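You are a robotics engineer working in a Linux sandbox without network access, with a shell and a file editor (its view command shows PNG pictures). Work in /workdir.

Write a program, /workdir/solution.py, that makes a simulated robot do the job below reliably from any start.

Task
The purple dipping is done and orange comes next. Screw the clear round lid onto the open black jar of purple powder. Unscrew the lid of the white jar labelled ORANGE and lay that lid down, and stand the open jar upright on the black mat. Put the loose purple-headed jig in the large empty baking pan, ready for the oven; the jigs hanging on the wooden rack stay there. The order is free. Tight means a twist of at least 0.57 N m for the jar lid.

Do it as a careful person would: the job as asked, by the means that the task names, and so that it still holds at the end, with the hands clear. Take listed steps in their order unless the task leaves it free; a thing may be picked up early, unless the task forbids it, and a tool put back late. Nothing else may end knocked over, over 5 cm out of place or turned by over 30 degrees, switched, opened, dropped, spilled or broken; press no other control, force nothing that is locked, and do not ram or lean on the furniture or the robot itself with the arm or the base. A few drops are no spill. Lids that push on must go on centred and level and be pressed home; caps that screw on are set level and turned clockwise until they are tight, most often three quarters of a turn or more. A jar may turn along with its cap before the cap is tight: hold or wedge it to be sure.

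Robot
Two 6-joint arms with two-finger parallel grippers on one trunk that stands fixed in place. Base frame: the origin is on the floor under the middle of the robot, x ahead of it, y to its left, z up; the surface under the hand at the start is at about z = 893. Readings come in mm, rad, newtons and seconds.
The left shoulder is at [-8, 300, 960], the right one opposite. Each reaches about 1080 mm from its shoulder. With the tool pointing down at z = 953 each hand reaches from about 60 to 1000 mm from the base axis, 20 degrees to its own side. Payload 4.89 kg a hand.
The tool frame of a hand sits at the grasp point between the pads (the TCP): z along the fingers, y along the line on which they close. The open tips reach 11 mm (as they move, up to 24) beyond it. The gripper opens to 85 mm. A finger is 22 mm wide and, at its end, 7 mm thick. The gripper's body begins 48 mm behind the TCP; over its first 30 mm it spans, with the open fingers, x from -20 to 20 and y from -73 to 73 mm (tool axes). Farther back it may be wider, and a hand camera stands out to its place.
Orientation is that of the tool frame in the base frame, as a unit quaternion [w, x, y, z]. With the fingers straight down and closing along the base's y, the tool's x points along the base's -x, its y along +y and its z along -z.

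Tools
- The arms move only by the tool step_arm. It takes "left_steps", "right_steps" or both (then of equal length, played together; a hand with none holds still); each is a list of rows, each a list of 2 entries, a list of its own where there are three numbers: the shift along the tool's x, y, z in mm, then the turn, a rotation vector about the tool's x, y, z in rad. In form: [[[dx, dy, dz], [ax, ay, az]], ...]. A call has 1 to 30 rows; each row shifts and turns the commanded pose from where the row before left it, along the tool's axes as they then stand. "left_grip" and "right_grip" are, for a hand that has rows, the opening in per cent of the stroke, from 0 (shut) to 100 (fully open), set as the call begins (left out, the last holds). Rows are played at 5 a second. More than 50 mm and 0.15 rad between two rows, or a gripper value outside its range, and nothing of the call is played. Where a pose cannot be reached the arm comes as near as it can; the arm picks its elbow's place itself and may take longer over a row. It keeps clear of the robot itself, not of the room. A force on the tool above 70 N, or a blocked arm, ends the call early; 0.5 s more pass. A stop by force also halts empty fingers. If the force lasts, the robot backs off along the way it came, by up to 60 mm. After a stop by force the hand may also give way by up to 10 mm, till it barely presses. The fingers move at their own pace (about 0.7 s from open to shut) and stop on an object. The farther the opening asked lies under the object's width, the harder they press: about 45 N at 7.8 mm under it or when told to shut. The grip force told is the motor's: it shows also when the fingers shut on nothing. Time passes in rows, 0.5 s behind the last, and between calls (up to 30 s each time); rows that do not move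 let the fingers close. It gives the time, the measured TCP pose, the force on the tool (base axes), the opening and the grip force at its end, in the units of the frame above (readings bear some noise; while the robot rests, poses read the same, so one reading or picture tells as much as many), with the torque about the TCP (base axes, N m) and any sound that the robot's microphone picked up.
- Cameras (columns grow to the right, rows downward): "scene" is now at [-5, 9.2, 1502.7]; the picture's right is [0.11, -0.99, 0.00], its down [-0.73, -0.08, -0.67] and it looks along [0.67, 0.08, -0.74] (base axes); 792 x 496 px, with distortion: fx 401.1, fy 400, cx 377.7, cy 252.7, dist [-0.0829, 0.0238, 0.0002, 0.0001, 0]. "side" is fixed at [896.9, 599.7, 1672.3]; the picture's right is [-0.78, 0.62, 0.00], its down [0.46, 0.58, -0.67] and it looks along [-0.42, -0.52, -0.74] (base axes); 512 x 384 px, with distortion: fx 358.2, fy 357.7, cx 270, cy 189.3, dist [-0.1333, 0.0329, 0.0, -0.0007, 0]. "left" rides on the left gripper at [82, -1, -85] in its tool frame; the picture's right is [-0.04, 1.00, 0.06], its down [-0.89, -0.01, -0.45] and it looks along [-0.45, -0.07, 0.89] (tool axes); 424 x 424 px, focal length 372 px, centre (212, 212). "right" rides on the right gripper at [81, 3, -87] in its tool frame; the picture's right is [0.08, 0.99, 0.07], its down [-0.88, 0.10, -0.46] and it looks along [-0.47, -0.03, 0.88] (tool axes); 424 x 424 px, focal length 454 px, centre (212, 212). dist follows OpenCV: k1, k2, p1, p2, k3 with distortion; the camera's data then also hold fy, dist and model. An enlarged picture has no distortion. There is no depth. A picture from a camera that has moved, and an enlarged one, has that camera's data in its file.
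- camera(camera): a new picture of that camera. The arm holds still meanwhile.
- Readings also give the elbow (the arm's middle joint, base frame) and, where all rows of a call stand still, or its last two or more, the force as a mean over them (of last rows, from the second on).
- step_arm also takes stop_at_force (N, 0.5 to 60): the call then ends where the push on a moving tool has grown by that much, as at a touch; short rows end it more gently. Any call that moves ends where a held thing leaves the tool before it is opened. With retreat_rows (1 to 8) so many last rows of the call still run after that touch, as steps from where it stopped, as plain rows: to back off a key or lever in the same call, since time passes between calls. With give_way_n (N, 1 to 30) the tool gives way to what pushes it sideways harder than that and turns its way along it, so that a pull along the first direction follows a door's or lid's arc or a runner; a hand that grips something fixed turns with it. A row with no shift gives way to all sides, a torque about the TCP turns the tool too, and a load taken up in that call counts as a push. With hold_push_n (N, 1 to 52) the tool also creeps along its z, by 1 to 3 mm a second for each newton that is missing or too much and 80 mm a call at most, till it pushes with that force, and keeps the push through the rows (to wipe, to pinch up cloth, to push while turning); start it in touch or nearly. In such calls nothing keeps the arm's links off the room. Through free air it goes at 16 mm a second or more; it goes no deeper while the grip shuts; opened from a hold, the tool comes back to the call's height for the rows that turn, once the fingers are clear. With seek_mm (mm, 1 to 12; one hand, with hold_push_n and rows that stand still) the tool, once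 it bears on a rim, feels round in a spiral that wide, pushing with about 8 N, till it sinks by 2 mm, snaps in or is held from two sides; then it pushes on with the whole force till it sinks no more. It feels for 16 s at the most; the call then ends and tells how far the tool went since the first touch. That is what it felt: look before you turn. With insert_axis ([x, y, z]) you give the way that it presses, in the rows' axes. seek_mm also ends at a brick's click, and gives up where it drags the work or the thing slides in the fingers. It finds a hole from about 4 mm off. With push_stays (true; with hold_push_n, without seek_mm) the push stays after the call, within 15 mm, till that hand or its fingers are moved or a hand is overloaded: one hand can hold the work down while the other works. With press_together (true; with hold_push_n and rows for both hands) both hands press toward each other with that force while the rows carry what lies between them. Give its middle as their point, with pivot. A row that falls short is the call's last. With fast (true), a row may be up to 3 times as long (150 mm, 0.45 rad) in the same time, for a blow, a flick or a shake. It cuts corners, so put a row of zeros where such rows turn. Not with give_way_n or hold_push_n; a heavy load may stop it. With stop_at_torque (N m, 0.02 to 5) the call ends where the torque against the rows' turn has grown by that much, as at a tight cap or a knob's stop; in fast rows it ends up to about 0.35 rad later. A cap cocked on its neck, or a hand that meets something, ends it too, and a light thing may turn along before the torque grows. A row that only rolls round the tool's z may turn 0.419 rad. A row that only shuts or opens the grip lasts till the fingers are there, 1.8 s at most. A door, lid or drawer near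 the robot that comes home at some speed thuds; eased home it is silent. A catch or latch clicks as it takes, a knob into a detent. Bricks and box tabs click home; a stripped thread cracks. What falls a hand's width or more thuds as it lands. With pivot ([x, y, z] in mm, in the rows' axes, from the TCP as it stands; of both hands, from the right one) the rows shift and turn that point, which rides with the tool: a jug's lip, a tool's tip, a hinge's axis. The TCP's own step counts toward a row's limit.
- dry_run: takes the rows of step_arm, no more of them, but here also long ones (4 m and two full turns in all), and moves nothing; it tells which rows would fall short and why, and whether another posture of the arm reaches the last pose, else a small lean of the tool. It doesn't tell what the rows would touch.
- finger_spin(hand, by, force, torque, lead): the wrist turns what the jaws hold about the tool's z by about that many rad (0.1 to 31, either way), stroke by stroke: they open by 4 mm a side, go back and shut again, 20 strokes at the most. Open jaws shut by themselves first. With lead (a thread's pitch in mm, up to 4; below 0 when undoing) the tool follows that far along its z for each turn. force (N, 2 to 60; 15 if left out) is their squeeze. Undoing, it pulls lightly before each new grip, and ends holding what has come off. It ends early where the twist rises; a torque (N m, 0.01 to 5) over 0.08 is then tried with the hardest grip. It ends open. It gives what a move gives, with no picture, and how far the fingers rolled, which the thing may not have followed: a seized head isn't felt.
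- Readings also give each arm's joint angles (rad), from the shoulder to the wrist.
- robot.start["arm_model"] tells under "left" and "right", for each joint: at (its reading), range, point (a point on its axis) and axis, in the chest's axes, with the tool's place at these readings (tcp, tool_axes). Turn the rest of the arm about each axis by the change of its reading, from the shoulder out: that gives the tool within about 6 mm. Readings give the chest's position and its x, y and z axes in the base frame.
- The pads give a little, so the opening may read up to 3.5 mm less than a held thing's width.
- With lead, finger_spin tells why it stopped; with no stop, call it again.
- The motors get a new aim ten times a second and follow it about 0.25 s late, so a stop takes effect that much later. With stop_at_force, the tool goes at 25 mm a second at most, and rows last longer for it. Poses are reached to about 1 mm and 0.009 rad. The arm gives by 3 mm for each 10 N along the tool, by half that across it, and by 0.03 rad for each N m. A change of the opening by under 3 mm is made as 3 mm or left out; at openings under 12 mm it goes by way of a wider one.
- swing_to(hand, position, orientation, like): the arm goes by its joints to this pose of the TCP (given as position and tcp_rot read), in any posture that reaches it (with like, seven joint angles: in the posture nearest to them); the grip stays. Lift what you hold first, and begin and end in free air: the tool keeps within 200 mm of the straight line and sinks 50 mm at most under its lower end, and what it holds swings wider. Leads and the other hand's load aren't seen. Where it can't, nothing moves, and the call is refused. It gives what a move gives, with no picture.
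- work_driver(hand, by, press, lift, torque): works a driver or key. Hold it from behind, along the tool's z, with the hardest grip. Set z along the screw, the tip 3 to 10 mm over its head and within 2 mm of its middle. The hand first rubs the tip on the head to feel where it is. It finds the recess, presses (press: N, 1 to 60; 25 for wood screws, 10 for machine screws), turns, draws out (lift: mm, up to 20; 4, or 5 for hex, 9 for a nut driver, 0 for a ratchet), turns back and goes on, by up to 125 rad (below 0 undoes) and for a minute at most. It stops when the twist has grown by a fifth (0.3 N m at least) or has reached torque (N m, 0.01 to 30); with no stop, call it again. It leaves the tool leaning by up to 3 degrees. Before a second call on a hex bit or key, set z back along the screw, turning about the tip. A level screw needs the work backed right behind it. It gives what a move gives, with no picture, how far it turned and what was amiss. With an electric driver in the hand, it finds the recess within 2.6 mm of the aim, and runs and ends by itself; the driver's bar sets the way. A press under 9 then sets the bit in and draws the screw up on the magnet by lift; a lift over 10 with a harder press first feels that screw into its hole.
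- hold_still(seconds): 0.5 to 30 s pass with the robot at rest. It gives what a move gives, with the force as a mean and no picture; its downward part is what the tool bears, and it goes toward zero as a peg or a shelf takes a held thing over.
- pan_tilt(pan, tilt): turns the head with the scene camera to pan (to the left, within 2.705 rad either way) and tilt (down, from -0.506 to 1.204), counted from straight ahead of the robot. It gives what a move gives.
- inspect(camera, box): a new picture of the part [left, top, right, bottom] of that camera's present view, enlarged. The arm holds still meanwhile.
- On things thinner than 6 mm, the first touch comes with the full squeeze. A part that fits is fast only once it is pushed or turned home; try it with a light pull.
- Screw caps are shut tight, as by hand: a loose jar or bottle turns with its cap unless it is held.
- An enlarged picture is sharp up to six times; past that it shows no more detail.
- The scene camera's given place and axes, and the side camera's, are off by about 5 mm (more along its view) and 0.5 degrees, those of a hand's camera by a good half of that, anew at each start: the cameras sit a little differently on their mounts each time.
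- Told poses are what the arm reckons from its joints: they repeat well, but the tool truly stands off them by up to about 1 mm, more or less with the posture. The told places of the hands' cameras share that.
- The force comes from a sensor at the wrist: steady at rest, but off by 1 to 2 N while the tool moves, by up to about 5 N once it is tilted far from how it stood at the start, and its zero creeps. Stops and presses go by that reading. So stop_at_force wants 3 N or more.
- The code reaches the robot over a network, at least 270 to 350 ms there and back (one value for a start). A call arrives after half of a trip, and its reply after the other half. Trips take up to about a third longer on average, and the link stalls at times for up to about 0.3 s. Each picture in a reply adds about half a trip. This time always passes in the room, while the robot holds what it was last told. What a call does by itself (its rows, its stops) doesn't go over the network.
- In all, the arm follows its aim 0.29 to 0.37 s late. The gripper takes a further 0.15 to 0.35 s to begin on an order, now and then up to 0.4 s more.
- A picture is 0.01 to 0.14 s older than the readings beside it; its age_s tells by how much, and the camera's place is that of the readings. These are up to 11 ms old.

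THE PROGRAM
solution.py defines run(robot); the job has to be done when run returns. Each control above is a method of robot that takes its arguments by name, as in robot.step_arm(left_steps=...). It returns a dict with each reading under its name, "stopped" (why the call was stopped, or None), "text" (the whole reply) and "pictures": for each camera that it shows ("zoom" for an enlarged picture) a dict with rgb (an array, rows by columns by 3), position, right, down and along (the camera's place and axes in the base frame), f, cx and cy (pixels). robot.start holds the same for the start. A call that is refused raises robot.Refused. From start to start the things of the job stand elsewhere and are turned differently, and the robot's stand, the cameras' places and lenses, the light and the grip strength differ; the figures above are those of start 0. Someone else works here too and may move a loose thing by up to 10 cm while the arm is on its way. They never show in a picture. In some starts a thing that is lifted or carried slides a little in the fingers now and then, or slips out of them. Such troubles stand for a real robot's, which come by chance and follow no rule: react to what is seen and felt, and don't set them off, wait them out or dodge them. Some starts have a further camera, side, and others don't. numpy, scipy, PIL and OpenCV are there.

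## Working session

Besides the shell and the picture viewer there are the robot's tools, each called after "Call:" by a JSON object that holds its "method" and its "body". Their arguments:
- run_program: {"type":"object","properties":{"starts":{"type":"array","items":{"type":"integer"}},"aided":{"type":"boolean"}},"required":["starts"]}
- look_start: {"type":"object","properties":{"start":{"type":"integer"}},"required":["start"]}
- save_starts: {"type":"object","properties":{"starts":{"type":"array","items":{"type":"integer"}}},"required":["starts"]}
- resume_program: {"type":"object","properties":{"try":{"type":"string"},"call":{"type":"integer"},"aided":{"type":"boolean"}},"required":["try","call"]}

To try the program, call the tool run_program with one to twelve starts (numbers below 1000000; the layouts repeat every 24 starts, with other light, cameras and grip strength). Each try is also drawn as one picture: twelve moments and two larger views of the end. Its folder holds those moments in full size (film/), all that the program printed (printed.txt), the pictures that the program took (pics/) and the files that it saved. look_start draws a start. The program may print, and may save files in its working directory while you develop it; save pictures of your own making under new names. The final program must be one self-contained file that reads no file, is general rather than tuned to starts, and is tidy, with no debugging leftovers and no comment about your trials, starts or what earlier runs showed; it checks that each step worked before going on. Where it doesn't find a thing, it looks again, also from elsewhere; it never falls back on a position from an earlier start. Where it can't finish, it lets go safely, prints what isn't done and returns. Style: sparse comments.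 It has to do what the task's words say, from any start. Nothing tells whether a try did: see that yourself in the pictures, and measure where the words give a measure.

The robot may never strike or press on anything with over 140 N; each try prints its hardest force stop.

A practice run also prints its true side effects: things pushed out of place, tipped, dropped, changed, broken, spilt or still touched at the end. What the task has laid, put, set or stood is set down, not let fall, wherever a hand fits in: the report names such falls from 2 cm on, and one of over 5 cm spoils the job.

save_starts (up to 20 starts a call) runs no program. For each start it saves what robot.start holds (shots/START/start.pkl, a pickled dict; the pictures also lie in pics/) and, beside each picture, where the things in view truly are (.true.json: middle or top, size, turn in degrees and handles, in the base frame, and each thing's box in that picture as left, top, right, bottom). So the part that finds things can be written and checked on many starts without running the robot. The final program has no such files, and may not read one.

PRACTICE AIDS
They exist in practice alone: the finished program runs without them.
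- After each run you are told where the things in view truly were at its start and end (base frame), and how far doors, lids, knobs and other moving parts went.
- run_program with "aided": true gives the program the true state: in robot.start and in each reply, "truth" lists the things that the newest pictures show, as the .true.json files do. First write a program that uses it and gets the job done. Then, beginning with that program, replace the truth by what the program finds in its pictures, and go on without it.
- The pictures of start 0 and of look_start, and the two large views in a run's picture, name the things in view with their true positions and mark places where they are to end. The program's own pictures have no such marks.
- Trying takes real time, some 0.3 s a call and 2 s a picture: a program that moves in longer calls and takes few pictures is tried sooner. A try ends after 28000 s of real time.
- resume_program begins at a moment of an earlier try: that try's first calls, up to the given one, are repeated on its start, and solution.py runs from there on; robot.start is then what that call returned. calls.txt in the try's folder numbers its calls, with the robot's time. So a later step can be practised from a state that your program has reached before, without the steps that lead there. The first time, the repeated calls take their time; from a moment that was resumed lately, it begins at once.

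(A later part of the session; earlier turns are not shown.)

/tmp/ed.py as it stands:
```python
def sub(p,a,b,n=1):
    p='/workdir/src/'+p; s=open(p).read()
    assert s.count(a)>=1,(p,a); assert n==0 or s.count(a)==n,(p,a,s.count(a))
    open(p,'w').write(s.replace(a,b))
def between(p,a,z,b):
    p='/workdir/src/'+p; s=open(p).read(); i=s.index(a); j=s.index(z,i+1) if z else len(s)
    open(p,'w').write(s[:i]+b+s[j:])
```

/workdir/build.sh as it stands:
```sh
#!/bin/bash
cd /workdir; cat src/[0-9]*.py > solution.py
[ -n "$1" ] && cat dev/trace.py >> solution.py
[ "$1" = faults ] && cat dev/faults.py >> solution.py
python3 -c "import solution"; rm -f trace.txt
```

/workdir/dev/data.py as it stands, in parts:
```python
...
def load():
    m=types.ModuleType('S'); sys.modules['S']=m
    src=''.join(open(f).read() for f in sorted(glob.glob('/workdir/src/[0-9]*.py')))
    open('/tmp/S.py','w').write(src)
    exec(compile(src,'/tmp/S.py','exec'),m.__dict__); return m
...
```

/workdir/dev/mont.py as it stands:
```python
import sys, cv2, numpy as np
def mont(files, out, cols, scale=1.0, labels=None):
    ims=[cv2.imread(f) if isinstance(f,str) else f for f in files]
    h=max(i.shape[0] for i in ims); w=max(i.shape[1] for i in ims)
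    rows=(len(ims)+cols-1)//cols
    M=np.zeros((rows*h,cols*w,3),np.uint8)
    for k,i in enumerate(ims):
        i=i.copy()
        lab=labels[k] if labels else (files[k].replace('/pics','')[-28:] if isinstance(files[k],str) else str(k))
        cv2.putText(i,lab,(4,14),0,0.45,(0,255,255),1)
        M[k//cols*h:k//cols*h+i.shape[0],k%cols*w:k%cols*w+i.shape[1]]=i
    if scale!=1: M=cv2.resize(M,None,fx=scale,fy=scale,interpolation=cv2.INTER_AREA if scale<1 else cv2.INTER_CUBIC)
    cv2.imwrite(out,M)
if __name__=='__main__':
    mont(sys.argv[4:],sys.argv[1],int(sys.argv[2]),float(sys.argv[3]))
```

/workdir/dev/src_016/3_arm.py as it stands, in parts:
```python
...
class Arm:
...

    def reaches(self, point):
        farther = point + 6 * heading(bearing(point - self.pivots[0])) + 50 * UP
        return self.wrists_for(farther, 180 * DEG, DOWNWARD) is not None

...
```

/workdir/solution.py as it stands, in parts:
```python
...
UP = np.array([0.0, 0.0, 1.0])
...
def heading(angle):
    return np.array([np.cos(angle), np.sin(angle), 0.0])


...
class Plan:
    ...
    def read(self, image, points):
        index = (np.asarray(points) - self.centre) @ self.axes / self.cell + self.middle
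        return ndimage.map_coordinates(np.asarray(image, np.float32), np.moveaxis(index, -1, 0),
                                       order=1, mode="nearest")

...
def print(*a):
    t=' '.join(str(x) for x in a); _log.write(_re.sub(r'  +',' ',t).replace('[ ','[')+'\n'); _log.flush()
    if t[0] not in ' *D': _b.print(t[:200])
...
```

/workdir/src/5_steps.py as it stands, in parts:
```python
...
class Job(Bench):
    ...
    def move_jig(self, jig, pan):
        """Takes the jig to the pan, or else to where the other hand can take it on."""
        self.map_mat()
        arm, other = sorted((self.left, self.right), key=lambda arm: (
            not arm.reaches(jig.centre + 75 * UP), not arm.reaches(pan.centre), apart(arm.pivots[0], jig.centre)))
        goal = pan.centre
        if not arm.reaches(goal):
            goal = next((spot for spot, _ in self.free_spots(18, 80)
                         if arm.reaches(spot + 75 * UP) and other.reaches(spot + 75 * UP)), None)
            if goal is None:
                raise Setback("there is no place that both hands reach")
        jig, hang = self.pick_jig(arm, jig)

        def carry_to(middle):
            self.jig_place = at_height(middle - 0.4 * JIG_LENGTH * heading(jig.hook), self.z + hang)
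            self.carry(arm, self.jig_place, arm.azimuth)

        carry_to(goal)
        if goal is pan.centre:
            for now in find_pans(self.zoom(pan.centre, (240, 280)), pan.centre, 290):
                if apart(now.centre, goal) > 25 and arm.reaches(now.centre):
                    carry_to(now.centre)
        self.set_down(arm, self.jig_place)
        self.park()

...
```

Call:
{"method": "run_program", "body": {"starts": [1008,2017,3026,4035,5044,6053,7062,8071,9080,10089,11098,12107]}}

```text
start 1008: the program ran to its end; ended at 449 s after 191 calls; force stops 0; side effects: none; picture: runs/019_start1008/film.png
truly, at the start (base frame, mm): powder paint jar middle [523.0, -172.0, 930.0], turned 94.0 degrees; powder paint jar middle [591.0, -389.0, 928.0], turned -175.0 degrees; black bench mat top [616.0, -109.0, 895.0], turned 178.0 degrees; freshly painted jig middle [704.0, -356.0, 898.0], turned 179.0 degrees; baking pan middle [562.0, 284.0, 901.0], turned 6.0 degrees; jar lid middle [505.0, -41.0, 901.0], turned 178.0 degrees; jar lid middle [591.0, -389.0, 960.0], turned -175.0 degrees; spare masking pin middle [520.0, -125.0, 897.0], turned -75.0 degrees; ball jig middle [610.0, -80.0, 899.0], turned -138.0 degrees; ball jig middle [644.0, -78.0, 899.0], turned -176.0 degrees; bench mat middle [616.0, -110.0, 894.0], turned 178.0 degrees; tweezers leg middle [518.0, -316.0, 900.0], turned to -0.0 degrees (shut 0.0, open 4.0); long tweezers middle [529.0, -310.0, 900.0], turned -11.0 degrees; foam-lined jig box lid middle [708.0, -60.0, 918.0], turned to -0.0 degrees (shut 0.0, open 150.0); spare masking pin middle [547.0, -278.0, 897.0], turned -99.0 degrees; hard foam pad middle [708.0, -55.0, 905.0], turned 178.0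 degrees
truly, at the end (base frame, mm): powder paint jar middle [523.0, -173.0, 930.0], turned 93.0 degrees; powder paint jar middle [543.0, -49.0, 930.0], turned -175.0 degrees; black bench mat top [616.0, -109.0, 895.0], turned 178.0 degrees; freshly painted jig middle [559.0, 277.0, 901.0], turned 173.0 degrees; baking pan middle [562.0, 284.0, 901.0], turned 6.0 degrees; tweezers leg middle [519.0, -316.0, 900.0], turned to -0.0 degrees (shut 0.0, open 4.0); long tweezers middle [529.0, -311.0, 900.0], turned -11.0 degrees; jar lid middle [523.0, -173.0, 963.0], turned -93.0 degrees; spare masking pin middle [547.0, -279.0, 897.0], turned -99.0 degrees; spare masking pin middle [538.0, -237.0, 897.0], turned -96.0 degrees; forceps handle middle [607.0, 553.0, 895.0], turned to -0.0 degrees (shut 0.0, open 30.0); locking forceps middle [618.0, 579.0, 895.0], turned 122.0 degrees; jig with eyes middle [642.0, -710.0, 1239.0], turned 149.0 degrees; fan switch middle [447.0, 639.0, 801.0], turned to -0.0 degrees (shut 0.0, open 50.0)
truly, parts that move: tweezers leg turns from 0 (shut) to 4 (open) degrees: -0 at the start, -0 to -0 on the way, -0 at the end; foam-lined jig box lid turns from 0 (shut) to 150 (open) degrees: -0 at the start, -0 to -0 on the way, -0 at the end; left oven door turns from 0 (shut) to 105 (open) degrees: 0 at the start, 0 to 0 on the way, 0 at the end; flat parts box lid turns from 0 (shut) to 150 (open) degrees: -0 at the start, -0 to -0 on the way, -0 at the end; forceps handle turns from 0 (shut) to 30 (open) degrees: -0 at the start, -0 to -0 on the way, -0 at the end; fan switch turns from 0 (shut) to 50 (open) degrees: -0 at the start, -0 to -0 on the way, -0 at the end
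The purple jar is shut with 1.11 N m.

start 2017: the program ran to its end; ended at 479 s after 206 calls; force stops 0; side effects: none; picture: runs/019_start2017/film.png
truly, at the start (base frame, mm): powder paint jar middle [500.0, -221.0, 912.0], turned -9.0 degrees; powder paint jar middle [602.0, -439.0, 910.0], turned -178.0 degrees; black bench mat top [639.0, -126.0, 878.0], turned 176.0 degrees; freshly painted jig middle [718.0, -376.0, 880.0], turned 177.0 degrees; baking pan middle [591.0, 262.0, 883.0], turned -96.0 degrees; jar lid middle [602.0, -439.0, 942.0], turned -178.0 degrees; tweezers leg middle [558.0, -311.0, 882.0], turned to -0.0 degrees (shut 0.0, open 4.0); long tweezers middle [571.0, -309.0, 882.0], turned -28.0 degrees; spare masking pin middle [565.0, -293.0, 879.0], turned -101.0 degrees; left oven door middle [741.0, -629.0, 1044.0], turned to 0.0 degrees (shut 0.0, open 105.0); spare masking pin middle [557.0, -251.0, 879.0], turned -98.0 degrees; jig with eyes middle [644.0, -724.0, 1212.0], turned 147.0 degrees; flat parts box lid middle [723.0, -285.0, 894.0], turned to -0.0 degrees (shut 0.0, open 150.0); jar lid middle [532.0, -55.0, 883.0], turned 176.0 degrees; split ring middle [727.0, -288.0, 882.0], turned 176.0 degrees; flat parts box middle [721.0, -282.0, 884.0], turned -151.0 degrees
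truly, at the end (base frame, mm): powder paint jar middle [501.0, -221.0, 912.0], turned -9.0 degrees; powder paint jar middle [564.0, -78.0, 912.0], turned -178.0 degrees; black bench mat top [639.0, -126.0, 878.0], turned 176.0 degrees; freshly painted jig middle [570.0, 251.0, 883.0], turned 173.0 degrees; baking pan middle [591.0, 262.0, 883.0], turned -96.0 degrees; jar lid middle [501.0, -221.0, 945.0], turned -94.0 degrees; tweezers leg middle [558.0, -311.0, 882.0], turned to -0.0 degrees (shut 0.0, open 4.0); forceps handle middle [588.0, 506.0, 877.0], turned to -0.0 degrees (shut 0.0, open 30.0); long tweezers middle [571.0, -309.0, 882.0], turned -28.0 degrees; spare masking pin middle [565.0, -293.0, 879.0], turned -101.0 degrees; locking forceps middle [600.0, 532.0, 877.0], turned 117.0 degrees; fan switch middle [499.0, 623.0, 786.0], turned to -0.0 degrees (shut 0.0, open 50.0); jig with eyes middle [644.0, -724.0, 1212.0], turned 147.0 degrees
truly, parts that move: tweezers leg turns from 0 (shut) to 4 (open) degrees: -0 at the start, -0 to -0 on the way, -0 at the end; left oven door turns from 0 (shut) to 105 (open) degrees: 0 at the start, 0 to 0 on the way, 0 at the end; flat parts box lid turns from 0 (shut) to 150 (open) degrees: -0 at the start, -0 to -0 on the way, -0 at the end; forceps handle turns from 0 (shut) to 30 (open) degrees: -0 at the start, -0 to -0 on the way, -0 at the end; fan switch turns from 0 (shut) to 50 (open) degrees: -0 at the start, -0 to -0 on the way, -0 at the end; foam-lined jig box lid turns from 0 (shut) to 150 (open) degrees: -0 at the start, -0 to -0 on the way, -0 at the end
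The purple jar is shut with 1.12 N m.

start 3026: the program ran to its end; ended at 580 s after 252 calls; force stops 0; side effects: none; picture: runs/019_start3026/film.png
truly, at the start (base frame, mm): powder paint jar middle [579.0, -95.0, 986.0], turned 154.0 degrees; powder paint jar middle [685.0, -306.0, 983.0], turned 175.0 degrees; black bench mat top [716.0, -21.0, 952.0], turned 179.0 degrees; freshly painted jig middle [798.0, -263.0, 954.0], turned 179.0 degrees; baking pan middle [608.0, 405.0, 958.0], turned 74.0 degrees; jar lid middle [685.0, -306.0, 1015.0], turned 175.0 degrees; tweezers leg middle [621.0, -159.0, 957.0], turned to -0.0 degrees (shut 0.0, open 4.0); long tweezers middle [633.0, -156.0, 957.0], turned -25.0 degrees; spare masking pin middle [652.0, -187.0, 953.0], turned -98.0 degrees; spare masking pin middle [642.0, -147.0, 953.0], turned -95.0 degrees; jar lid middle [607.0, 43.0, 958.0], turned 179.0 degrees; spare masking pin middle [624.0, -38.0, 953.0], turned -74.0 degrees
truly, at the end (base frame, mm): powder paint jar middle [579.0, -95.0, 986.0], turned 154.0 degrees; powder paint jar middle [640.0, 27.0, 986.0], turned 175.0 degrees; black bench mat top [716.0, -21.0, 952.0], turned 179.0 degrees; freshly painted jig middle [604.0, 399.0, 958.0], turned 176.0 degrees; baking pan middle [608.0, 405.0, 958.0], turned 74.0 degrees
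truly, parts that move: tweezers leg turns from 0 (shut) to 4 (open) degrees: -0 at the start, -0 to -0 on the way, -0 at the end; forceps handle turns from 0 (shut) to 30 (open) degrees: -0 at the start, -0 to -0 on the way, -0 at the end; foam-lined jig box lid turns from 0 (shut) to 150 (open) degrees: -0 at the start, -0 to -0 on the way, -0 at the end; flat parts box lid turns from 0 (shut) to 150 (open) degrees: -0 at the start, -0 to -0 on the way, -0 at the end; left oven door turns from 0 (shut) to 105 (open) degrees: 0 at the start, 0 to 0 on the way, 0 at the end
The purple jar is shut with 0.86 N m.

start 4035: the program ran to its end; ended at 499 s after 211 calls; force stops 0; side effects: none; picture: runs/019_start4035/film.png
truly, at the start (base frame, mm): powder paint jar middle [500.0, -148.0, 917.0], turned 106.0 degrees; powder paint jar middle [642.0, -427.0, 914.0], turned 157.0 degrees; black bench mat top [653.0, -145.0, 882.0], turned 174.0 degrees; freshly painted jig middle [725.0, -400.0, 884.0], turned 175.0 degrees; baking pan middle [637.0, 216.0, 887.0], turned -3.0 degrees; left oven door middle [742.0, -657.0, 1051.0], turned to 0.0 degrees (shut 0.0, open 105.0); jar lid middle [642.0, -427.0, 947.0], turned 157.0 degrees; jig with eyes middle [570.0, -854.0, 1221.0], turned 145.0 degrees; wooden jig rack middle [545.0, -879.0, 1127.0], turned -125.0 degrees; tweezers leg middle [561.0, -345.0, 886.0], turned to -0.0 degrees (shut 0.0, open 4.0); jig with eyes middle [536.0, -902.0, 1221.0], turned 145.0 degrees; long tweezers middle [567.0, -333.0, 886.0], turned 23.0 degrees; spare masking pin middle [573.0, -311.0, 883.0], turned -102.0 degrees; right oven door middle [719.0, -881.0, 1051.0], turned to 0.0 degrees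 (shut 0.0, open 105.0); jar lid middle [545.0, -70.0, 887.0], turned 174.0 degrees; spare masking pin middle [566.0, -269.0, 883.0], turned -99.0 degrees
truly, at the end (base frame, mm): powder paint jar middle [499.0, -147.0, 917.0], turned 105.0 degrees; powder paint jar middle [629.0, -5.0, 917.0], turned 158.0 degrees; black bench mat top [653.0, -145.0, 882.0], turned 174.0 degrees; freshly painted jig middle [623.0, 212.0, 887.0], turned 172.0 degrees; baking pan middle [637.0, 216.0, 887.0], turned -3.0 degrees; long tweezers middle [567.0, -333.0, 886.0], turned 23.0 degrees; tweezers leg middle [561.0, -345.0, 886.0], turned to -0.0 degrees (shut 0.0, open 4.0); spare masking pin middle [573.0, -311.0, 883.0], turned -102.0 degrees; jar lid middle [499.0, -147.0, 949.0], turned -87.0 degrees; spare masking pin middle [566.0, -269.0, 883.0], turned -99.0 degrees; fan switch middle [531.0, 618.0, 789.0], turned to -0.0 degrees (shut 0.0, open 50.0)
truly, parts that move: left oven door turns from 0 (shut) to 105 (open) degrees: 0 at the start, 0 to 0 on the way, 0 at the end; tweezers leg turns from 0 (shut) to 4 (open) degrees: -0 at the start, -0 to -0 on the way, -0 at the end; right oven door turns from 0 (shut) to 105 (open) degrees: 0 at the start, 0 to 0 on the way, 0 at the end; flat parts box lid turns from 0 (shut) to 150 (open) degrees: -0 at the start, -0 to -0 on the way, -0 at the end; fan switch turns from 0 (shut) to 50 (open) degrees: -0 at the start, -0 to -0 on the way, -0 at the end; foam-lined jig box lid turns from 0 (shut) to 150 (open) degrees: -0 at the start, -0 to -0 on the way, -0 at the end
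The purple jar is shut with 0.81 N m.

start 5044: the program ran to its end; ended at 523 s after 223 calls; force stops 0; side effects: none; picture: runs/019_start5044/film.png
truly, at the start (base frame, mm): powder paint jar middle [620.0, 225.0, 1043.0], turned 62.0 degrees; powder paint jar middle [697.0, -279.0, 1040.0], turned -169.0 degrees; black bench mat top [667.0, 28.0, 1008.0], turned -175.0 degrees; freshly painted jig middle [778.0, -211.0, 1010.0], turned -175.0 degrees; baking pan middle [570.0, 392.0, 1014.0], turned 14.0 degrees; jar lid middle [548.0, 81.0, 1013.0], turned -175.0 degrees; spare masking pin middle [606.0, -110.0, 1009.0], turned -88.0 degrees; long tweezers middle [621.0, -177.0, 1013.0], turned 19.0 degrees; tweezers leg middle [613.0, -188.0, 1013.0], turned to -0.0 degrees (shut 0.0, open 4.0); spare masking pin middle [620.0, -149.0, 1009.0], turned -91.0 degrees; spare masking pin middle [574.0, 0.0, 1009.0], turned -67.0 degrees; jar lid middle [697.0, -279.0, 1072.0], turned -169.0 degrees; ball jig middle [657.0, 56.0, 1011.0], turned -131.0 degrees; bench mat middle [667.0, 26.0, 1006.0], turned -174.0 degrees; ball jig middle [691.0, 62.0, 1011.0], turned -169.0 degrees; foam-lined jig box lid middle [752.0, 89.0, 1032.0], turned to -0.0 degrees (shut 0.0, open 150.0)
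truly, at the end (base frame, mm): powder paint jar middle [620.0, 225.0, 1043.0], turned 61.0 degrees; powder paint jar middle [556.0, -62.0, 1043.0], turned -171.0 degrees; black bench mat top [667.0, 28.0, 1008.0], turned -175.0 degrees; freshly painted jig middle [560.0, 377.0, 1014.0], turned -173.0 degrees; baking pan middle [570.0, 392.0, 1014.0], turned 14.0 degrees; forceps handle middle [552.0, 678.0, 1007.0], turned to -0.0 degrees (shut 0.0, open 30.0); locking forceps middle [533.0, 699.0, 1007.0], turned -176.0 degrees; jar lid middle [620.0, 225.0, 1075.0], turned -85.0 degrees
truly, parts that move: tweezers leg turns from 0 (shut) to 4 (open) degrees: -0 at the start, -0 to -0 on the way, -0 at the end; foam-lined jig box lid turns from 0 (shut) to 150 (open) degrees: -0 at the start, -0 to -0 on the way, -0 at the end; flat parts box lid turns from 0 (shut) to 150 (open) degrees: -0 at the start, -0 to -0 on the way, -0 at the end; forceps handle turns from 0 (shut) to 30 (open) degrees: -0 at the start, -0 to -0 on the way, -0 at the end; left oven door turns from 0 (shut) to 105 (open) degrees: 0 at the start, 0 to 0 on the way, 0 at the end
The purple jar is shut with 0.99 N m.

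start 6053: the program ran to its end; ended at 522 s after 221 calls; force stops 0; side effects: none; picture: runs/019_start6053/film.png
truly, at the start (base frame, mm): powder paint jar middle [542.0, -119.0, 1023.0], turned 1.0 degrees; powder paint jar middle [630.0, -320.0, 1020.0], turned 166.0 degrees; black bench mat top [622.0, -27.0, 988.0], turned -177.0 degrees; freshly painted jig middle [733.0, -270.0, 990.0], turned -177.0 degrees; baking pan middle [532.0, 380.0, 994.0], turned 86.0 degrees; jar lid middle [503.0, 32.0, 993.0], turned -177.0 degrees; spare masking pin middle [526.0, -52.0, 989.0], turned -70.0 degrees; ball jig middle [613.0, 2.0, 991.0], turned -133.0 degrees; long tweezers middle [535.0, -224.0, 993.0], turned 7.0 degrees; tweezers leg middle [525.0, -233.0, 993.0], turned to -0.0 degrees (shut 0.0, open 4.0); bench mat middle [622.0, -29.0, 986.0], turned -177.0 degrees; ball jig middle [648.0, 6.0, 991.0], turned -171.0 degrees; spare masking pin middle [554.0, -165.0, 989.0], turned -91.0 degrees; spare masking pin middle [567.0, -206.0, 989.0], turned -94.0 degrees; jar lid middle [630.0, -320.0, 1053.0], turned 166.0 degrees; foam-lined jig box lid middle [711.0, 31.0, 1012.0], turned to -0.0 degrees (shut 0.0, open 150.0)
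truly, at the end (base frame, mm): powder paint jar middle [542.0, -119.0, 1023.0], turned -1.0 degrees; powder paint jar middle [533.0, 15.0, 1023.0], turned 165.0 degrees; black bench mat top [622.0, -27.0, 988.0], turned -177.0 degrees; freshly painted jig middle [522.0, 371.0, 993.0], turned 178.0 degrees; baking pan middle [532.0, 380.0, 994.0], turned 86.0 degrees; forceps handle middle [524.0, 581.0, 987.0], turned to -0.0 degrees (shut 0.0, open 30.0); locking forceps middle [514.0, 609.0, 987.0], turned 164.0 degrees; tweezers leg middle [525.0, -233.0, 993.0], turned to -0.0 degrees (shut 0.0, open 4.0); long tweezers middle [535.0, -224.0, 993.0], turned 7.0 degrees; spare masking pin middle [567.0, -206.0, 989.0], turned -94.0 degrees; jar lid middle [542.0, -119.0, 1056.0], turned -89.0 degrees; jig with eyes middle [702.0, -635.0, 1369.0], turned 154.0 degrees; spare masking pin middle [554.0, -165.0, 989.0], turned -91.0 degrees
truly, parts that move: tweezers leg turns from 0 (shut) to 4 (open) degrees: -0 at the start, -0 to -0 on the way, -0 at the end; foam-lined jig box lid turns from 0 (shut) to 150 (open) degrees: -0 at the start, -0 to -0 on the way, -0 at the end; forceps handle turns from 0 (shut) to 30 (open) degrees: -0 at the start, -0 to -0 on the way, -0 at the end; fan switch turns from 0 (shut) to 50 (open) degrees: -0 at the start, -0 to -0 on the way, -0 at the end; flat parts box lid turns from 0 (shut) to 150 (open) degrees: -0 at the start, -0 to -0 on the way, -0 at the end; left oven door turns from 0 (shut) to 105 (open) degrees: 0 at the start, 0 to 0 on the way, 0 at the end
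The purple jar is shut with 1.02 N m.

start 7062: the program ran to its end; ended at 492 s after 209 calls; force stops 0; side effects: none; picture: runs/019_start7062/film.png
truly, at the start (base frame, mm): powder paint jar middle [598.0, 161.0, 786.0], turned 92.0 degrees; powder paint jar middle [698.0, -221.0, 784.0], turned -167.0 degrees; black bench mat top [652.0, 37.0, 756.0], turned -174.0 degrees; freshly painted jig middle [760.0, -167.0, 758.0], turned -173.0 degrees; baking pan middle [538.0, 401.0, 760.0], turned -83.0 degrees; jig with eyes middle [750.0, -478.0, 1047.0], turned 157.0 degrees; left oven door middle [819.0, -381.0, 901.0], turned to 0.0 degrees (shut 0.0, open 105.0); jar lid middle [698.0, -221.0, 812.0], turned -167.0 degrees; jig with eyes middle [709.0, -578.0, 1047.0], turned 157.0 degrees; seven millimeter stick-on eye middle [889.0, 142.0, 867.0], turned -179.0 degrees; tweezers leg middle [580.0, -144.0, 760.0], turned to -0.0 degrees (shut 0.0, open 4.0); seven millimeter stick-on eye middle [889.0, 132.0, 867.0], turned -179.0 degrees; long tweezers middle [588.0, -135.0, 759.0], turned 10.0 degrees; seven millimeter stick-on eye middle [897.0, 142.0, 867.0], turned -179.0 degrees; heavy ball jig middle [804.0, 326.0, 760.0], turned -127.0 degrees; wooden jig rack middle [692.0, -604.0, 967.0], turned -113.0 degrees
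truly, at the end (base frame, mm): powder paint jar middle [598.0, 160.0, 786.0], turned 92.0 degrees; powder paint jar middle [554.0, -47.0, 786.0], turned -167.0 degrees; black bench mat top [652.0, 37.0, 756.0], turned -174.0 degrees; freshly painted jig middle [529.0, 406.0, 764.0], turned 150.0 degrees; baking pan middle [538.0, 401.0, 760.0], turned -83.0 degrees; forceps handle middle [552.0, 614.0, 755.0], turned to -0.0 degrees (shut 0.0, open 30.0); locking forceps middle [535.0, 632.0, 755.0], turned -176.0 degrees; jig with eyes middle [709.0, -578.0, 1047.0], turned 157.0 degrees; jig with eyes middle [689.0, -625.0, 1047.0], turned 157.0 degrees; fan switch middle [413.0, 661.0, 676.0], turned to -0.0 degrees (shut 0.0, open 50.0); wooden jig rack middle [692.0, -604.0, 967.0], turned -113.0 degrees; jig with eyes middle [750.0, -478.0, 1047.0], turned 157.0 degrees; fire extinguisher middle [505.0, -811.0, 965.0], turned -174.0 degrees
truly, parts that move: left oven door turns from 0 (shut) to 105 (open) degrees: 0 at the start, 0 to 0 on the way, 0 at the end; tweezers leg turns from 0 (shut) to 4 (open) degrees: -0 at the start, -0 to -0 on the way, -0 at the end; flat parts box lid turns from 0 (shut) to 150 (open) degrees: -0 at the start, -0 to -0 on the way, -0 at the end; right oven door turns from 0 (shut) to 105 (open) degrees: 0 at the start, 0 to 0 on the way, 0 at the end; forceps handle turns from 0 (shut) to 30 (open) degrees: -0 at the start, -0 to -0 on the way, -0 at the end; fan switch turns from 0 (shut) to 50 (open) degrees: -0 at the start, -0 to -0 on the way, -0 at the end; foam-lined jig box lid turns from 0 (shut) to 150 (open) degrees: -0 at the start, -0 to -0 on the way, -0 at the end
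The purple jar is shut with 0.92 N m.

start 8071: the program ran to its end; ended at 531 s after 220 calls; force stops 0; side effects: none; picture: runs/019_start8071/film.png
truly, at the start (base frame, mm): powder paint jar middle [551.0, -56.0, 874.0], turned -169.0 degrees; powder paint jar middle [671.0, -267.0, 871.0], turned -176.0 degrees; black bench mat top [658.0, 7.0, 843.0], turned -178.0 degrees; freshly painted jig middle [753.0, -203.0, 845.0], turned -177.0 degrees; baking pan middle [551.0, 407.0, 848.0], turned 150.0 degrees; left oven door middle [799.0, -425.0, 1004.0], turned to 0.0 degrees (shut 0.0, open 105.0); jig with eyes middle [674.0, -616.0, 1167.0], turned 154.0 degrees; jar lid middle [671.0, -267.0, 900.0], turned -176.0 degrees; wooden jig rack middle [656.0, -641.0, 1077.0], turned -116.0 degrees; right oven door middle [807.0, -621.0, 1004.0], turned to 0.0 degrees (shut 0.0, open 105.0); powder paint jar middle [941.0, -430.0, 1185.0], turned -166.0 degrees; jar lid middle [941.0, -430.0, 1213.0], turned -166.0 degrees; tweezers leg middle [574.0, -169.0, 847.0], turned to -0.0 degrees (shut 0.0, open 4.0); long tweezers middle [582.0, -162.0, 847.0], turned 6.0 degrees; skirted bass jig middle [932.0, -431.0, 1238.0], turned -178.0 degrees; jar lid middle [556.0, 59.0, 848.0], turned -178.0 degrees
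truly, at the end (base frame, mm): powder paint jar middle [551.0, -57.0, 874.0], turned -170.0 degrees; powder paint jar middle [619.0, 138.0, 874.0], turned -176.0 degrees; black bench mat top [658.0, 7.0, 843.0], turned -178.0 degrees; freshly painted jig middle [552.0, 410.0, 848.0], turned -177.0 degrees; baking pan middle [551.0, 407.0, 848.0], turned 150.0 degrees; forceps handle middle [587.0, 518.0, 842.0], turned to -0.0 degrees (shut 0.0, open 30.0); locking forceps middle [584.0, 543.0, 842.0], turned 149.0 degrees; jig with eyes middle [674.0, -616.0, 1167.0], turned 154.0 degrees; jig with eyes middle [651.0, -662.0, 1167.0], turned 154.0 degrees; wooden jig rack middle [656.0, -641.0, 1077.0], turned -116.0 degrees; jig with eyes middle [723.0, -518.0, 1167.0], turned 154.0 degrees; fan switch middle [459.0, 652.0, 755.0], turned to -0.0 degrees (shut 0.0, open 50.0); fire extinguisher middle [453.0, -837.0, 1075.0], turned -178.0 degrees; tweezers leg middle [574.0, -169.0, 847.0], turned to -0.0 degrees (shut 0.0, open 4.0)
truly, parts that move: left oven door turns from 0 (shut) to 105 (open) degrees: 0 at the start, 0 to 0 on the way, 0 at the end; right oven door turns from 0 (shut) to 105 (open) degrees: 0 at the start, 0 to 0 on the way, 0 at the end; tweezers leg turns from 0 (shut) to 4 (open) degrees: -0 at the start, -0 to -0 on the way, -0 at the end; forceps handle turns from 0 (shut) to 30 (open) degrees: -0 at the start, -0 to -0 on the way, -0 at the end; fan switch turns from 0 (shut) to 50 (open) degrees: -0 at the start, -0 to -0 on the way, -0 at the end; foam-lined jig box lid turns from 0 (shut) to 150 (open) degrees: -0 at the start, -0 to -0 on the way, -0 at the end; flat parts box lid turns from 0 (shut) to 150 (open) degrees: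 -0 at the start, -0 to -0 on the way, -0 at the end
The purple jar is shut with 0.97 N m.

start 9080: the program ran to its end; ended at 545 s after 240 calls; force stops 0; side effects: none; picture: runs/019_start9080/film.png
truly, at the start (base frame, mm): powder paint jar middle [599.0, 175.0, 855.0], turned 115.0 degrees; powder paint jar middle [692.0, -252.0, 852.0], turned -158.0 degrees; black bench mat top [679.0, 37.0, 823.0], turned -176.0 degrees; freshly painted jig middle [782.0, -179.0, 825.0], turned -176.0 degrees; baking pan middle [594.0, 411.0, 828.0], turned 76.0 degrees; jig with eyes middle [760.0, -505.0, 1138.0], turned 155.0 degrees; jar lid middle [692.0, -252.0, 882.0], turned -158.0 degrees; left oven door middle [836.0, -406.0, 980.0], turned to 0.0 degrees (shut 0.0, open 105.0); heavy ball jig middle [845.0, 324.0, 828.0], turned -119.0 degrees; steel jig tray middle [849.0, 361.0, 827.0], turned -117.0 degrees; masking pin middle [787.0, 464.0, 824.0], turned 28.0 degrees; newly cast socket jig middle [795.0, 472.0, 824.0], turned 28.0 degrees; heavy ball jig middle [857.0, 349.0, 828.0], turned -103.0 degrees; ball jig middle [836.0, 407.0, 827.0], turned -35.0 degrees; tweezers leg middle [597.0, -148.0, 827.0], turned to -0.0 degrees (shut 0.0, open 4.0); foam-lined jig box lid middle [758.0, 90.0, 844.0], turned to -0.0 degrees (shut 0.0, open 150.0)
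truly, at the end (base frame, mm): powder paint jar middle [600.0, 176.0, 855.0], turned 116.0 degrees; powder paint jar middle [576.0, -45.0, 855.0], turned -158.0 degrees; black bench mat top [679.0, 37.0, 823.0], turned -176.0 degrees; freshly painted jig middle [591.0, 405.0, 828.0], turned 175.0 degrees; baking pan middle [594.0, 411.0, 828.0], turned 76.0 degrees; jig with eyes middle [713.0, -607.0, 1138.0], turned 155.0 degrees; jig with eyes middle [690.0, -655.0, 1138.0], turned 155.0 degrees; wooden jig rack middle [695.0, -634.0, 1051.0], turned -115.0 degrees; jig with eyes middle [760.0, -505.0, 1138.0], turned 155.0 degrees; forceps handle middle [660.0, 575.0, 822.0], turned to -0.0 degrees (shut 0.0, open 30.0); fan switch middle [455.0, 698.0, 737.0], turned to -0.0 degrees (shut 0.0, open 50.0); locking forceps middle [649.0, 599.0, 822.0], turned 166.0 degrees
truly, parts that move: left oven door turns from 0 (shut) to 105 (open) degrees: 0 at the start, 0 to 0 on the way, 0 at the end; tweezers leg turns from 0 (shut) to 4 (open) degrees: -0 at the start, -0 to -0 on the way, -0 at the end; foam-lined jig box lid turns from 0 (shut) to 150 (open) degrees: -0 at the start, -0 to -0 on the way, -0 at the end; flat parts box lid turns from 0 (shut) to 150 (open) degrees: -0 at the start, -0 to -0 on the way, -0 at the end; forceps handle turns from 0 (shut) to 30 (open) degrees: -0 at the start, -0 to -0 on the way, -0 at the end; fan switch turns from 0 (shut) to 50 (open) degrees: -0 at the start, -0 to -0 on the way, -0 at the end
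The purple jar is shut with 0.83 N m.

start 10089: the program ran to its end; ended at 482 s after 205 calls; force stops 0; side effects: none; picture: runs/019_start10089/film.png
truly, at the start (base frame, mm): powder paint jar middle [631.0, -65.0, 885.0], turned -27.0 degrees; powder paint jar middle [671.0, -320.0, 882.0], turned -162.0 degrees; black bench mat top [685.0, -11.0, 851.0], turned -180.0 degrees; freshly painted jig middle [782.0, -250.0, 853.0], turned -179.0 degrees; baking pan middle [613.0, 407.0, 856.0], turned 73.0 degrees; jar lid middle [671.0, -320.0, 914.0], turned -162.0 degrees; jar lid middle [575.0, 50.0, 856.0], turned -180.0 degrees; spare masking pin middle [625.0, -180.0, 852.0], turned -96.0 degrees; tweezers leg middle [629.0, -160.0, 855.0], turned to -0.0 degrees (shut 0.0, open 4.0); long tweezers middle [636.0, -150.0, 855.0], turned 19.0 degrees; spare masking pin middle [614.0, -140.0, 852.0], turned -93.0 degrees; spare masking pin middle [593.0, -31.0, 852.0], turned -72.0 degrees; ball jig middle [678.0, 17.0, 854.0], turned -136.0 degrees; left oven door middle [823.0, -496.0, 1012.0], turned to 0.0 degrees (shut 0.0, open 105.0); bench mat middle [685.0, -13.0, 849.0], turned -179.0 degrees
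truly, at the end (base frame, mm): powder paint jar middle [631.0, -65.0, 885.0], turned -27.0 degrees; powder paint jar middle [647.0, 113.0, 885.0], turned -162.0 degrees; black bench mat top [685.0, -11.0, 851.0], turned -180.0 degrees; freshly painted jig middle [600.0, 401.0, 856.0], turned 171.0 degrees; baking pan middle [613.0, 407.0, 856.0], turned 73.0 degrees; jig with eyes middle [735.0, -596.0, 1175.0], turned 151.0 degrees; jig with eyes middle [677.0, -702.0, 1175.0], turned 151.0 degrees
truly, parts that move: tweezers leg turns from 0 (shut) to 4 (open) degrees: -0 at the start, -0 to -0 on the way, -0 at the end; left oven door turns from 0 (shut) to 105 (open) degrees: 0 at the start, 0 to 0 on the way, 0 at the end; foam-lined jig box lid turns from 0 (shut) to 150 (open) degrees: -0 at the start, -0 to -0 on the way, -0 at the end; flat parts box lid turns from 0 (shut) to 150 (open) degrees: -0 at the start, -0 to -0 on the way, -0 at the end; forceps handle turns from 0 (shut) to 30 (open) degrees: -0 at the start, -0 to -0 on the way, -0 at the end
The purple jar is shut with 1.01 N m.

start 11098: the program ran to its end; ended at 506 s after 208 calls; force stops 0; side effects: none; picture: runs/019_start11098/film.png
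truly, at the start (base frame, mm): powder paint jar middle [654.0, 97.0, 893.0], turned 63.0 degrees; powder paint jar middle [624.0, -348.0, 890.0], turned -177.0 degrees; black bench mat top [644.0, -75.0, 858.0], turned 173.0 degrees; freshly painted jig middle [713.0, -328.0, 861.0], turned 174.0 degrees; baking pan middle [600.0, 370.0, 863.0], turned -110.0 degrees; jar lid middle [624.0, -348.0, 922.0], turned -177.0 degrees; tweezers leg middle [550.0, -275.0, 863.0], turned to -0.0 degrees (shut 0.0, open 4.0); long tweezers middle [560.0, -268.0, 862.0], turned -8.0 degrees; spare masking pin middle [563.0, -237.0, 860.0], turned -103.0 degrees; spare masking pin middle [557.0, -196.0, 860.0], turned -100.0 degrees; jar lid middle [540.0, 1.0, 864.0], turned 173.0 degrees; flat parts box lid middle [720.0, -236.0, 875.0], turned to -0.0 degrees (shut 0.0, open 150.0); flat parts box middle [719.0, -233.0, 864.0], turned -153.0 degrees; split ring middle [724.0, -239.0, 863.0], turned 173.0 degrees; left oven door middle [724.0, -580.0, 1022.0], turned to 0.0 degrees (shut 0.0, open 105.0); spare masking pin middle [548.0, -84.0, 860.0], turned -79.0 degrees
truly, at the end (base frame, mm): powder paint jar middle [654.0, 96.0, 893.0], turned 63.0 degrees; powder paint jar middle [533.0, 90.0, 893.0], turned -177.0 degrees; black bench mat top [644.0, -75.0, 858.0], turned 173.0 degrees; freshly painted jig middle [593.0, 366.0, 863.0], turned 167.0 degrees; baking pan middle [600.0, 370.0, 863.0], turned -110.0 degrees; jig with eyes middle [624.0, -671.0, 1186.0], turned 145.0 degrees; tweezers leg middle [550.0, -275.0, 863.0], turned to -0.0 degrees (shut 0.0, open 4.0); long tweezers middle [560.0, -268.0, 862.0], turned -8.0 degrees; spare masking pin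 middle [563.0, -237.0, 860.0], turned -103.0 degrees; spare masking pin middle [557.0, -196.0, 860.0], turned -100.0 degrees; wooden jig rack middle [528.0, -796.0, 1096.0], turned -125.0 degrees; forceps handle middle [656.0, 547.0, 857.0], turned to -0.0 degrees (shut 0.0, open 30.0); left oven door middle [724.0, -580.0, 1022.0], turned to 0.0 degrees (shut 0.0, open 105.0); locking forceps middle [653.0, 576.0, 857.0], turned 148.0 degrees
truly, parts that move: tweezers leg turns from 0 (shut) to 4 (open) degrees: -0 at the start, -0 to -0 on the way, -0 at the end; flat parts box lid turns from 0 (shut) to 150 (open) degrees: -0 at the start, -0 to -0 on the way, -0 at the end; left oven door turns from 0 (shut) to 105 (open) degrees: 0 at the start, 0 to 0 on the way, 0 at the end; forceps handle turns from 0 (shut) to 30 (open) degrees: -0 at the start, -0 to -0 on the way, -0 at the end; foam-lined jig box lid turns from 0 (shut) to 150 (open) degrees: -0 at the start, -0 to -0 on the way, -0 at the end
The purple jar is shut with 1.06 N m.

start 12107: the program ran to its end; ended at 476 s after 213 calls; force stops 0; side effects: none; picture: runs/019_start12107/film.png
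truly, at the start (base frame, mm): powder paint jar middle [605.0, -150.0, 815.0], turned 162.0 degrees; powder paint jar middle [654.0, -370.0, 813.0], turned -164.0 degrees; black bench mat top [679.0, -102.0, 784.0], turned 177.0 degrees; freshly painted jig middle [754.0, -322.0, 786.0], turned 178.0 degrees; baking pan middle [617.0, 273.0, 789.0], turned 84.0 degrees; jig with eyes middle [694.0, -634.0, 1087.0], turned 148.0 degrees; left oven door middle [779.0, -547.0, 935.0], turned to 0.0 degrees (shut 0.0, open 105.0); jig with eyes middle [636.0, -727.0, 1087.0], turned 148.0 degrees; jar lid middle [654.0, -370.0, 841.0], turned -164.0 degrees; wooden jig rack middle [616.0, -750.0, 1003.0], turned -122.0 degrees; powder paint jar middle [921.0, -567.0, 1107.0], turned -171.0 degrees; jar lid middle [921.0, -567.0, 1135.0], turned -171.0 degrees; skirted bass jig middle [912.0, -566.0, 1160.0], turned 177.0 degrees; jar lid middle [582.0, -41.0, 789.0], turned 177.0 degrees; right oven door middle [769.0, -745.0, 935.0], turned to 0.0 degrees (shut 0.0, open 105.0); tweezers leg middle [578.0, -271.0, 789.0], turned to -0.0 degrees (shut 0.0, open 4.0)
truly, at the end (base frame, mm): powder paint jar middle [605.0, -150.0, 815.0], turned 162.0 degrees; powder paint jar middle [648.0, 34.0, 815.0], turned -164.0 degrees; black bench mat top [680.0, -102.0, 784.0], turned 177.0 degrees; freshly painted jig middle [612.0, 267.0, 789.0], turned 175.0 degrees; baking pan middle [617.0, 274.0, 789.0], turned 84.0 degrees; tweezers leg middle [578.0, -271.0, 789.0], turned to -0.0 degrees (shut 0.0, open 4.0); long tweezers middle [587.0, -264.0, 789.0], turned 1.0 degrees; jig with eyes middle [694.0, -634.0, 1087.0], turned 148.0 degrees; fan switch middle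 [541.0, 562.0, 702.0], turned to -0.0 degrees (shut 0.0, open 50.0); wooden jig rack middle [616.0, -750.0, 1003.0], turned -122.0 degrees; jar lid middle [605.0, -150.0, 844.0], turned -93.0 degrees
truly, parts that move: left oven door turns from 0 (shut) to 105 (open) degrees: 0 at the start, 0 to 0 on the way, 0 at the end; right oven door turns from 0 (shut) to 105 (open) degrees: 0 at the start, 0 to 0 on the way, 0 at the end; tweezers leg turns from 0 (shut) to 4 (open) degrees: -0 at the start, -0 to -0 on the way, -0 at the end; fan switch turns from 0 (shut) to 50 (open) degrees: -0 at the start, -0 to -0 on the way, -0 at the end; foam-lined jig box lid turns from 0 (shut) to 150 (open) degrees: -0 at the start, -0 to -0 on the way, -0 at the end; flat parts box lid turns from 0 (shut) to 150 (open) degrees: -0 at the start, -0 to -0 on the way, -0 at the end; forceps handle turns from 0 (shut) to 30 (open) degrees: -0 at the start, -0 to -0 on the way, -0 at the end
The purple jar is shut with 0.83 N m.
```

```bash
cd /workdir; cat runs/01[3-9]_*/trace.txt | grep ">>" | sed 's/[0-9.-]\+/N/g' | sort | uniq -c | sort -rn | cut -c1-200 | head -12; grep -h "tighten\|screw_on<shut" runs/019_start2017/trace.txt | cut -c1-140 | tail -12; python3 - <<'E'
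import sys; sys.path.insert(0,'dev')
import pickle, glob, numpy as np, cv2
from mont import mont
ims=[];labs=[]
for d in sorted(glob.glob('runs/019_*')):
    p=pickle.load(open(d+'/pics.pkl','rb'))
    im=[x for x in p if 'map_mat' in x[1]][-1][2]['rgb'][...,::-1]; s=480/im.shape[1]
    ims.append(cv2.resize(np.ascontiguousarray(im),None,fx=s,fy=s,interpolation=cv2.INTER_AREA)); labs.append(d[-10:])
mont(ims,'view/a.png',4,0.85,labs)
E
```

```text
     49  >> stopped in row N (right hand): the torque grew by the amount asked; the commanded pose is now the measured one
      5  >> stopped in row N (left hand): the torque grew by the amount asked; the commanded pose is now the measured one
      1  >> heard: thud
 183.2 r screw_on<shut_purple_jar [502. -221.1 961.3] az 212 gap 64.7/90 F [-0.9 0.4 6.4] Tz 0.01 
 187.5 r regrip<screw_on<shut_purple_jar [501.5 -220.6 959.4] az 268 gap 78.0/0 F [-0.1 0.6 0.5] Tz 0.00 
 196.8 r screw_on<shut_purple_jar [502.2 -221.1 960.8] az 212 gap 64.5/89 F [3.1 0.7 2.9] Tz 0.01 
 200.7 r regrip<screw_on<shut_purple_jar [501.4 -221. 960.1] az 268 gap 78.0/0 F [0.5 0. 1. ] Tz 0.02 
 208.4 r screw_on<shut_purple_jar [501.7 -220.9 960.6] az 221 gap 64.7/91 F [0.1 -0.2 1.9] Tz 0.10 STOP
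 209.9 r grip<regrip<tighten [501.7 -220.9 960.6] az 221 gap 78.5/0 F [0. 0.3 0.7] Tz 0.01 
 211.9 r regrip<tighten<screw_on [501.8 -220.8 960.7] az 254 gap 78.5/0 F [0.8 0.5 0.6] Tz -0.01 
 215.7 r tighten<screw_on<shut_purple_jar [501.6 -220.7 961.1] az 253 gap 65.3/90 F [-1.7 0. 5.2] Tz 0.21 
 217.2 r tighten<screw_on<shut_purple_jar [501.4 -220.7 961.1] az 253 gap 65.3/90 F [-0.1 0.3 3.8] Tz 0.56 
 218.7 r tighten<screw_on<shut_purple_jar [501.1 -220.9 960.7] az 252 gap 65.3/90 F [-0.5 -0.7 4.5] Tz 0.79 
 220.2 r tighten<screw_on<shut_purple_jar [501.2 -220.7 960.7] az 252 gap 65.3/90 F [-2.5 0.1 4.7] Tz 1.12 
 222.2 r grip<tighten<screw_on [501. -220.8 960.8] az 252 gap 78.5/0 F [0.4 0.2 0.8] Tz 0.01 
```

View /workdir/view/a.png

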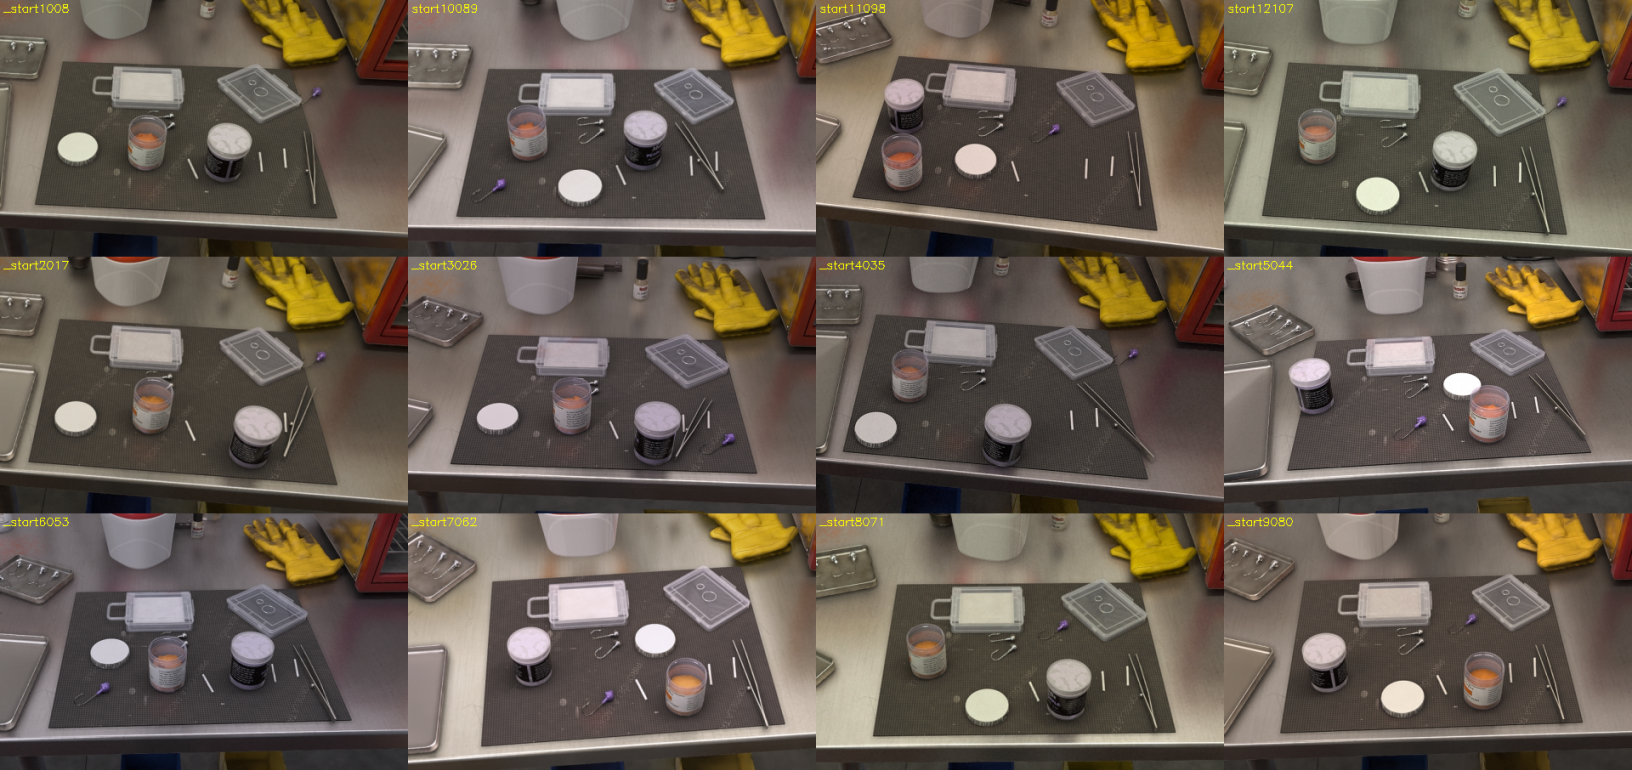

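```bash
cd /workdir && python3 - <<'E'
import sys; sys.path.insert(0,'dev')
import pickle, glob, numpy as np, cv2
from mont import mont
ims=[];labs=[]
for d in sorted(glob.glob('runs/019_*')):
    p=pickle.load(open(d+'/pics.pkl','rb'))
    js=[x for x in p if 'pick_jig' in x[1]]
    if len(js)>2: ims.append(np.ascontiguousarray(js[2][2]['rgb'][...,::-1])); labs.append(d[-10:]+' n%d'%(len(js)//2))
mont(ims,'view/a.png',4,0.7,labs)
E
grep -l thud runs/*/trace.txt
```

```text
runs/017_start120/trace.txt
```

View /workdir/view/a.png

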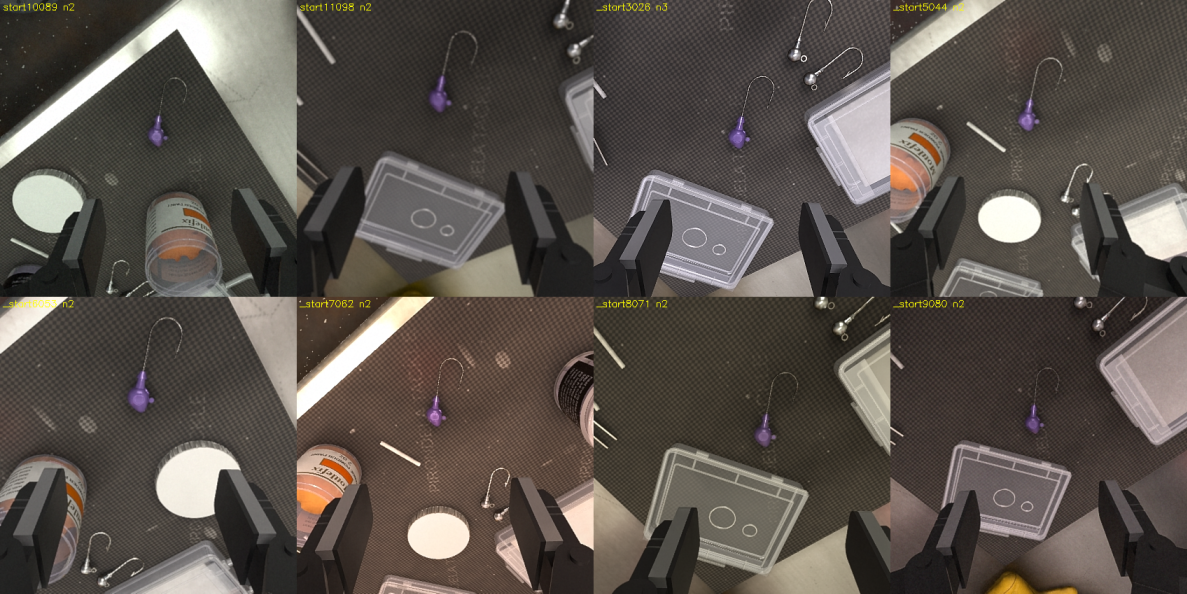

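```bash
cd /workdir && python3 - <<'E'
import sys; sys.path.insert(0,'dev')
from ed import *
sub('3_arm.py','''    def reaches(self, point):
        farther = point + 6 * heading(''','''    def reaches(self, point, margin=6.0):
        farther = point + margin * heading(''')
sub('5_steps.py','''                         if arm.reaches(spot + 75 * UP) and other.reaches(spot + 75 * UP)), None)''',
'''                         if all(hand.reaches(spot + 75 * UP, margin=38) for hand in (arm, other))), None)''')
E
./build.sh; awk 'length>120{print FILENAME": "FNR}' solution.py; python3 - <<'E'
import ast,re,collections
s=open('/workdir/solution.py').read(); t=ast.parse(s)
c=collections.Counter(re.findall(r'[A-Za-z_]\w*',s))
names=set()
for n in ast.walk(t):
    if isinstance(n,(ast.FunctionDef,ast.ClassDef)): names.add(n.name)
    if isinstance(n,ast.Name) and isinstance(n.ctx,ast.Store): names.add(n.id)
    if isinstance(n,ast.alias): names.add(n.asname or n.name)
    if isinstance(n,ast.arg): names.add(n.arg)
    if isinstance(n,ast.Attribute) and isinstance(n.ctx,ast.Store): names.add(n.attr)
print([n for n in names if c[n]<2]); print(len(s.splitlines())); print([l.strip() for l in s.splitlines() if '#' in l or 'open(' in l or 'print' in l])
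E
```

```text
['wrap']
1137
['TIGHT = 0.8  # N m, with a margin over the 0.57 asked', '# First guesses; the true sizes are seen and felt.', '# Geometry', '# Pictures', '# Finding things', '# Arms', '# The workplace', '# The line of sight meets the bare spot however high the mat truly lies.', 'print(f"The {arm.side} hand is not clear yet: {trouble}")', '# The job', '# Purple jar', 'print(f"The purple jar is shut with {twist:.2f} N m.")', '# Orange jar', '# Jig', 'print(f"Setback in {step.__name__}: {trouble}")', 'print(f"{\'Done\' if ready and attempt(step, tries) else \'Not done\'}: {what}.")']
```

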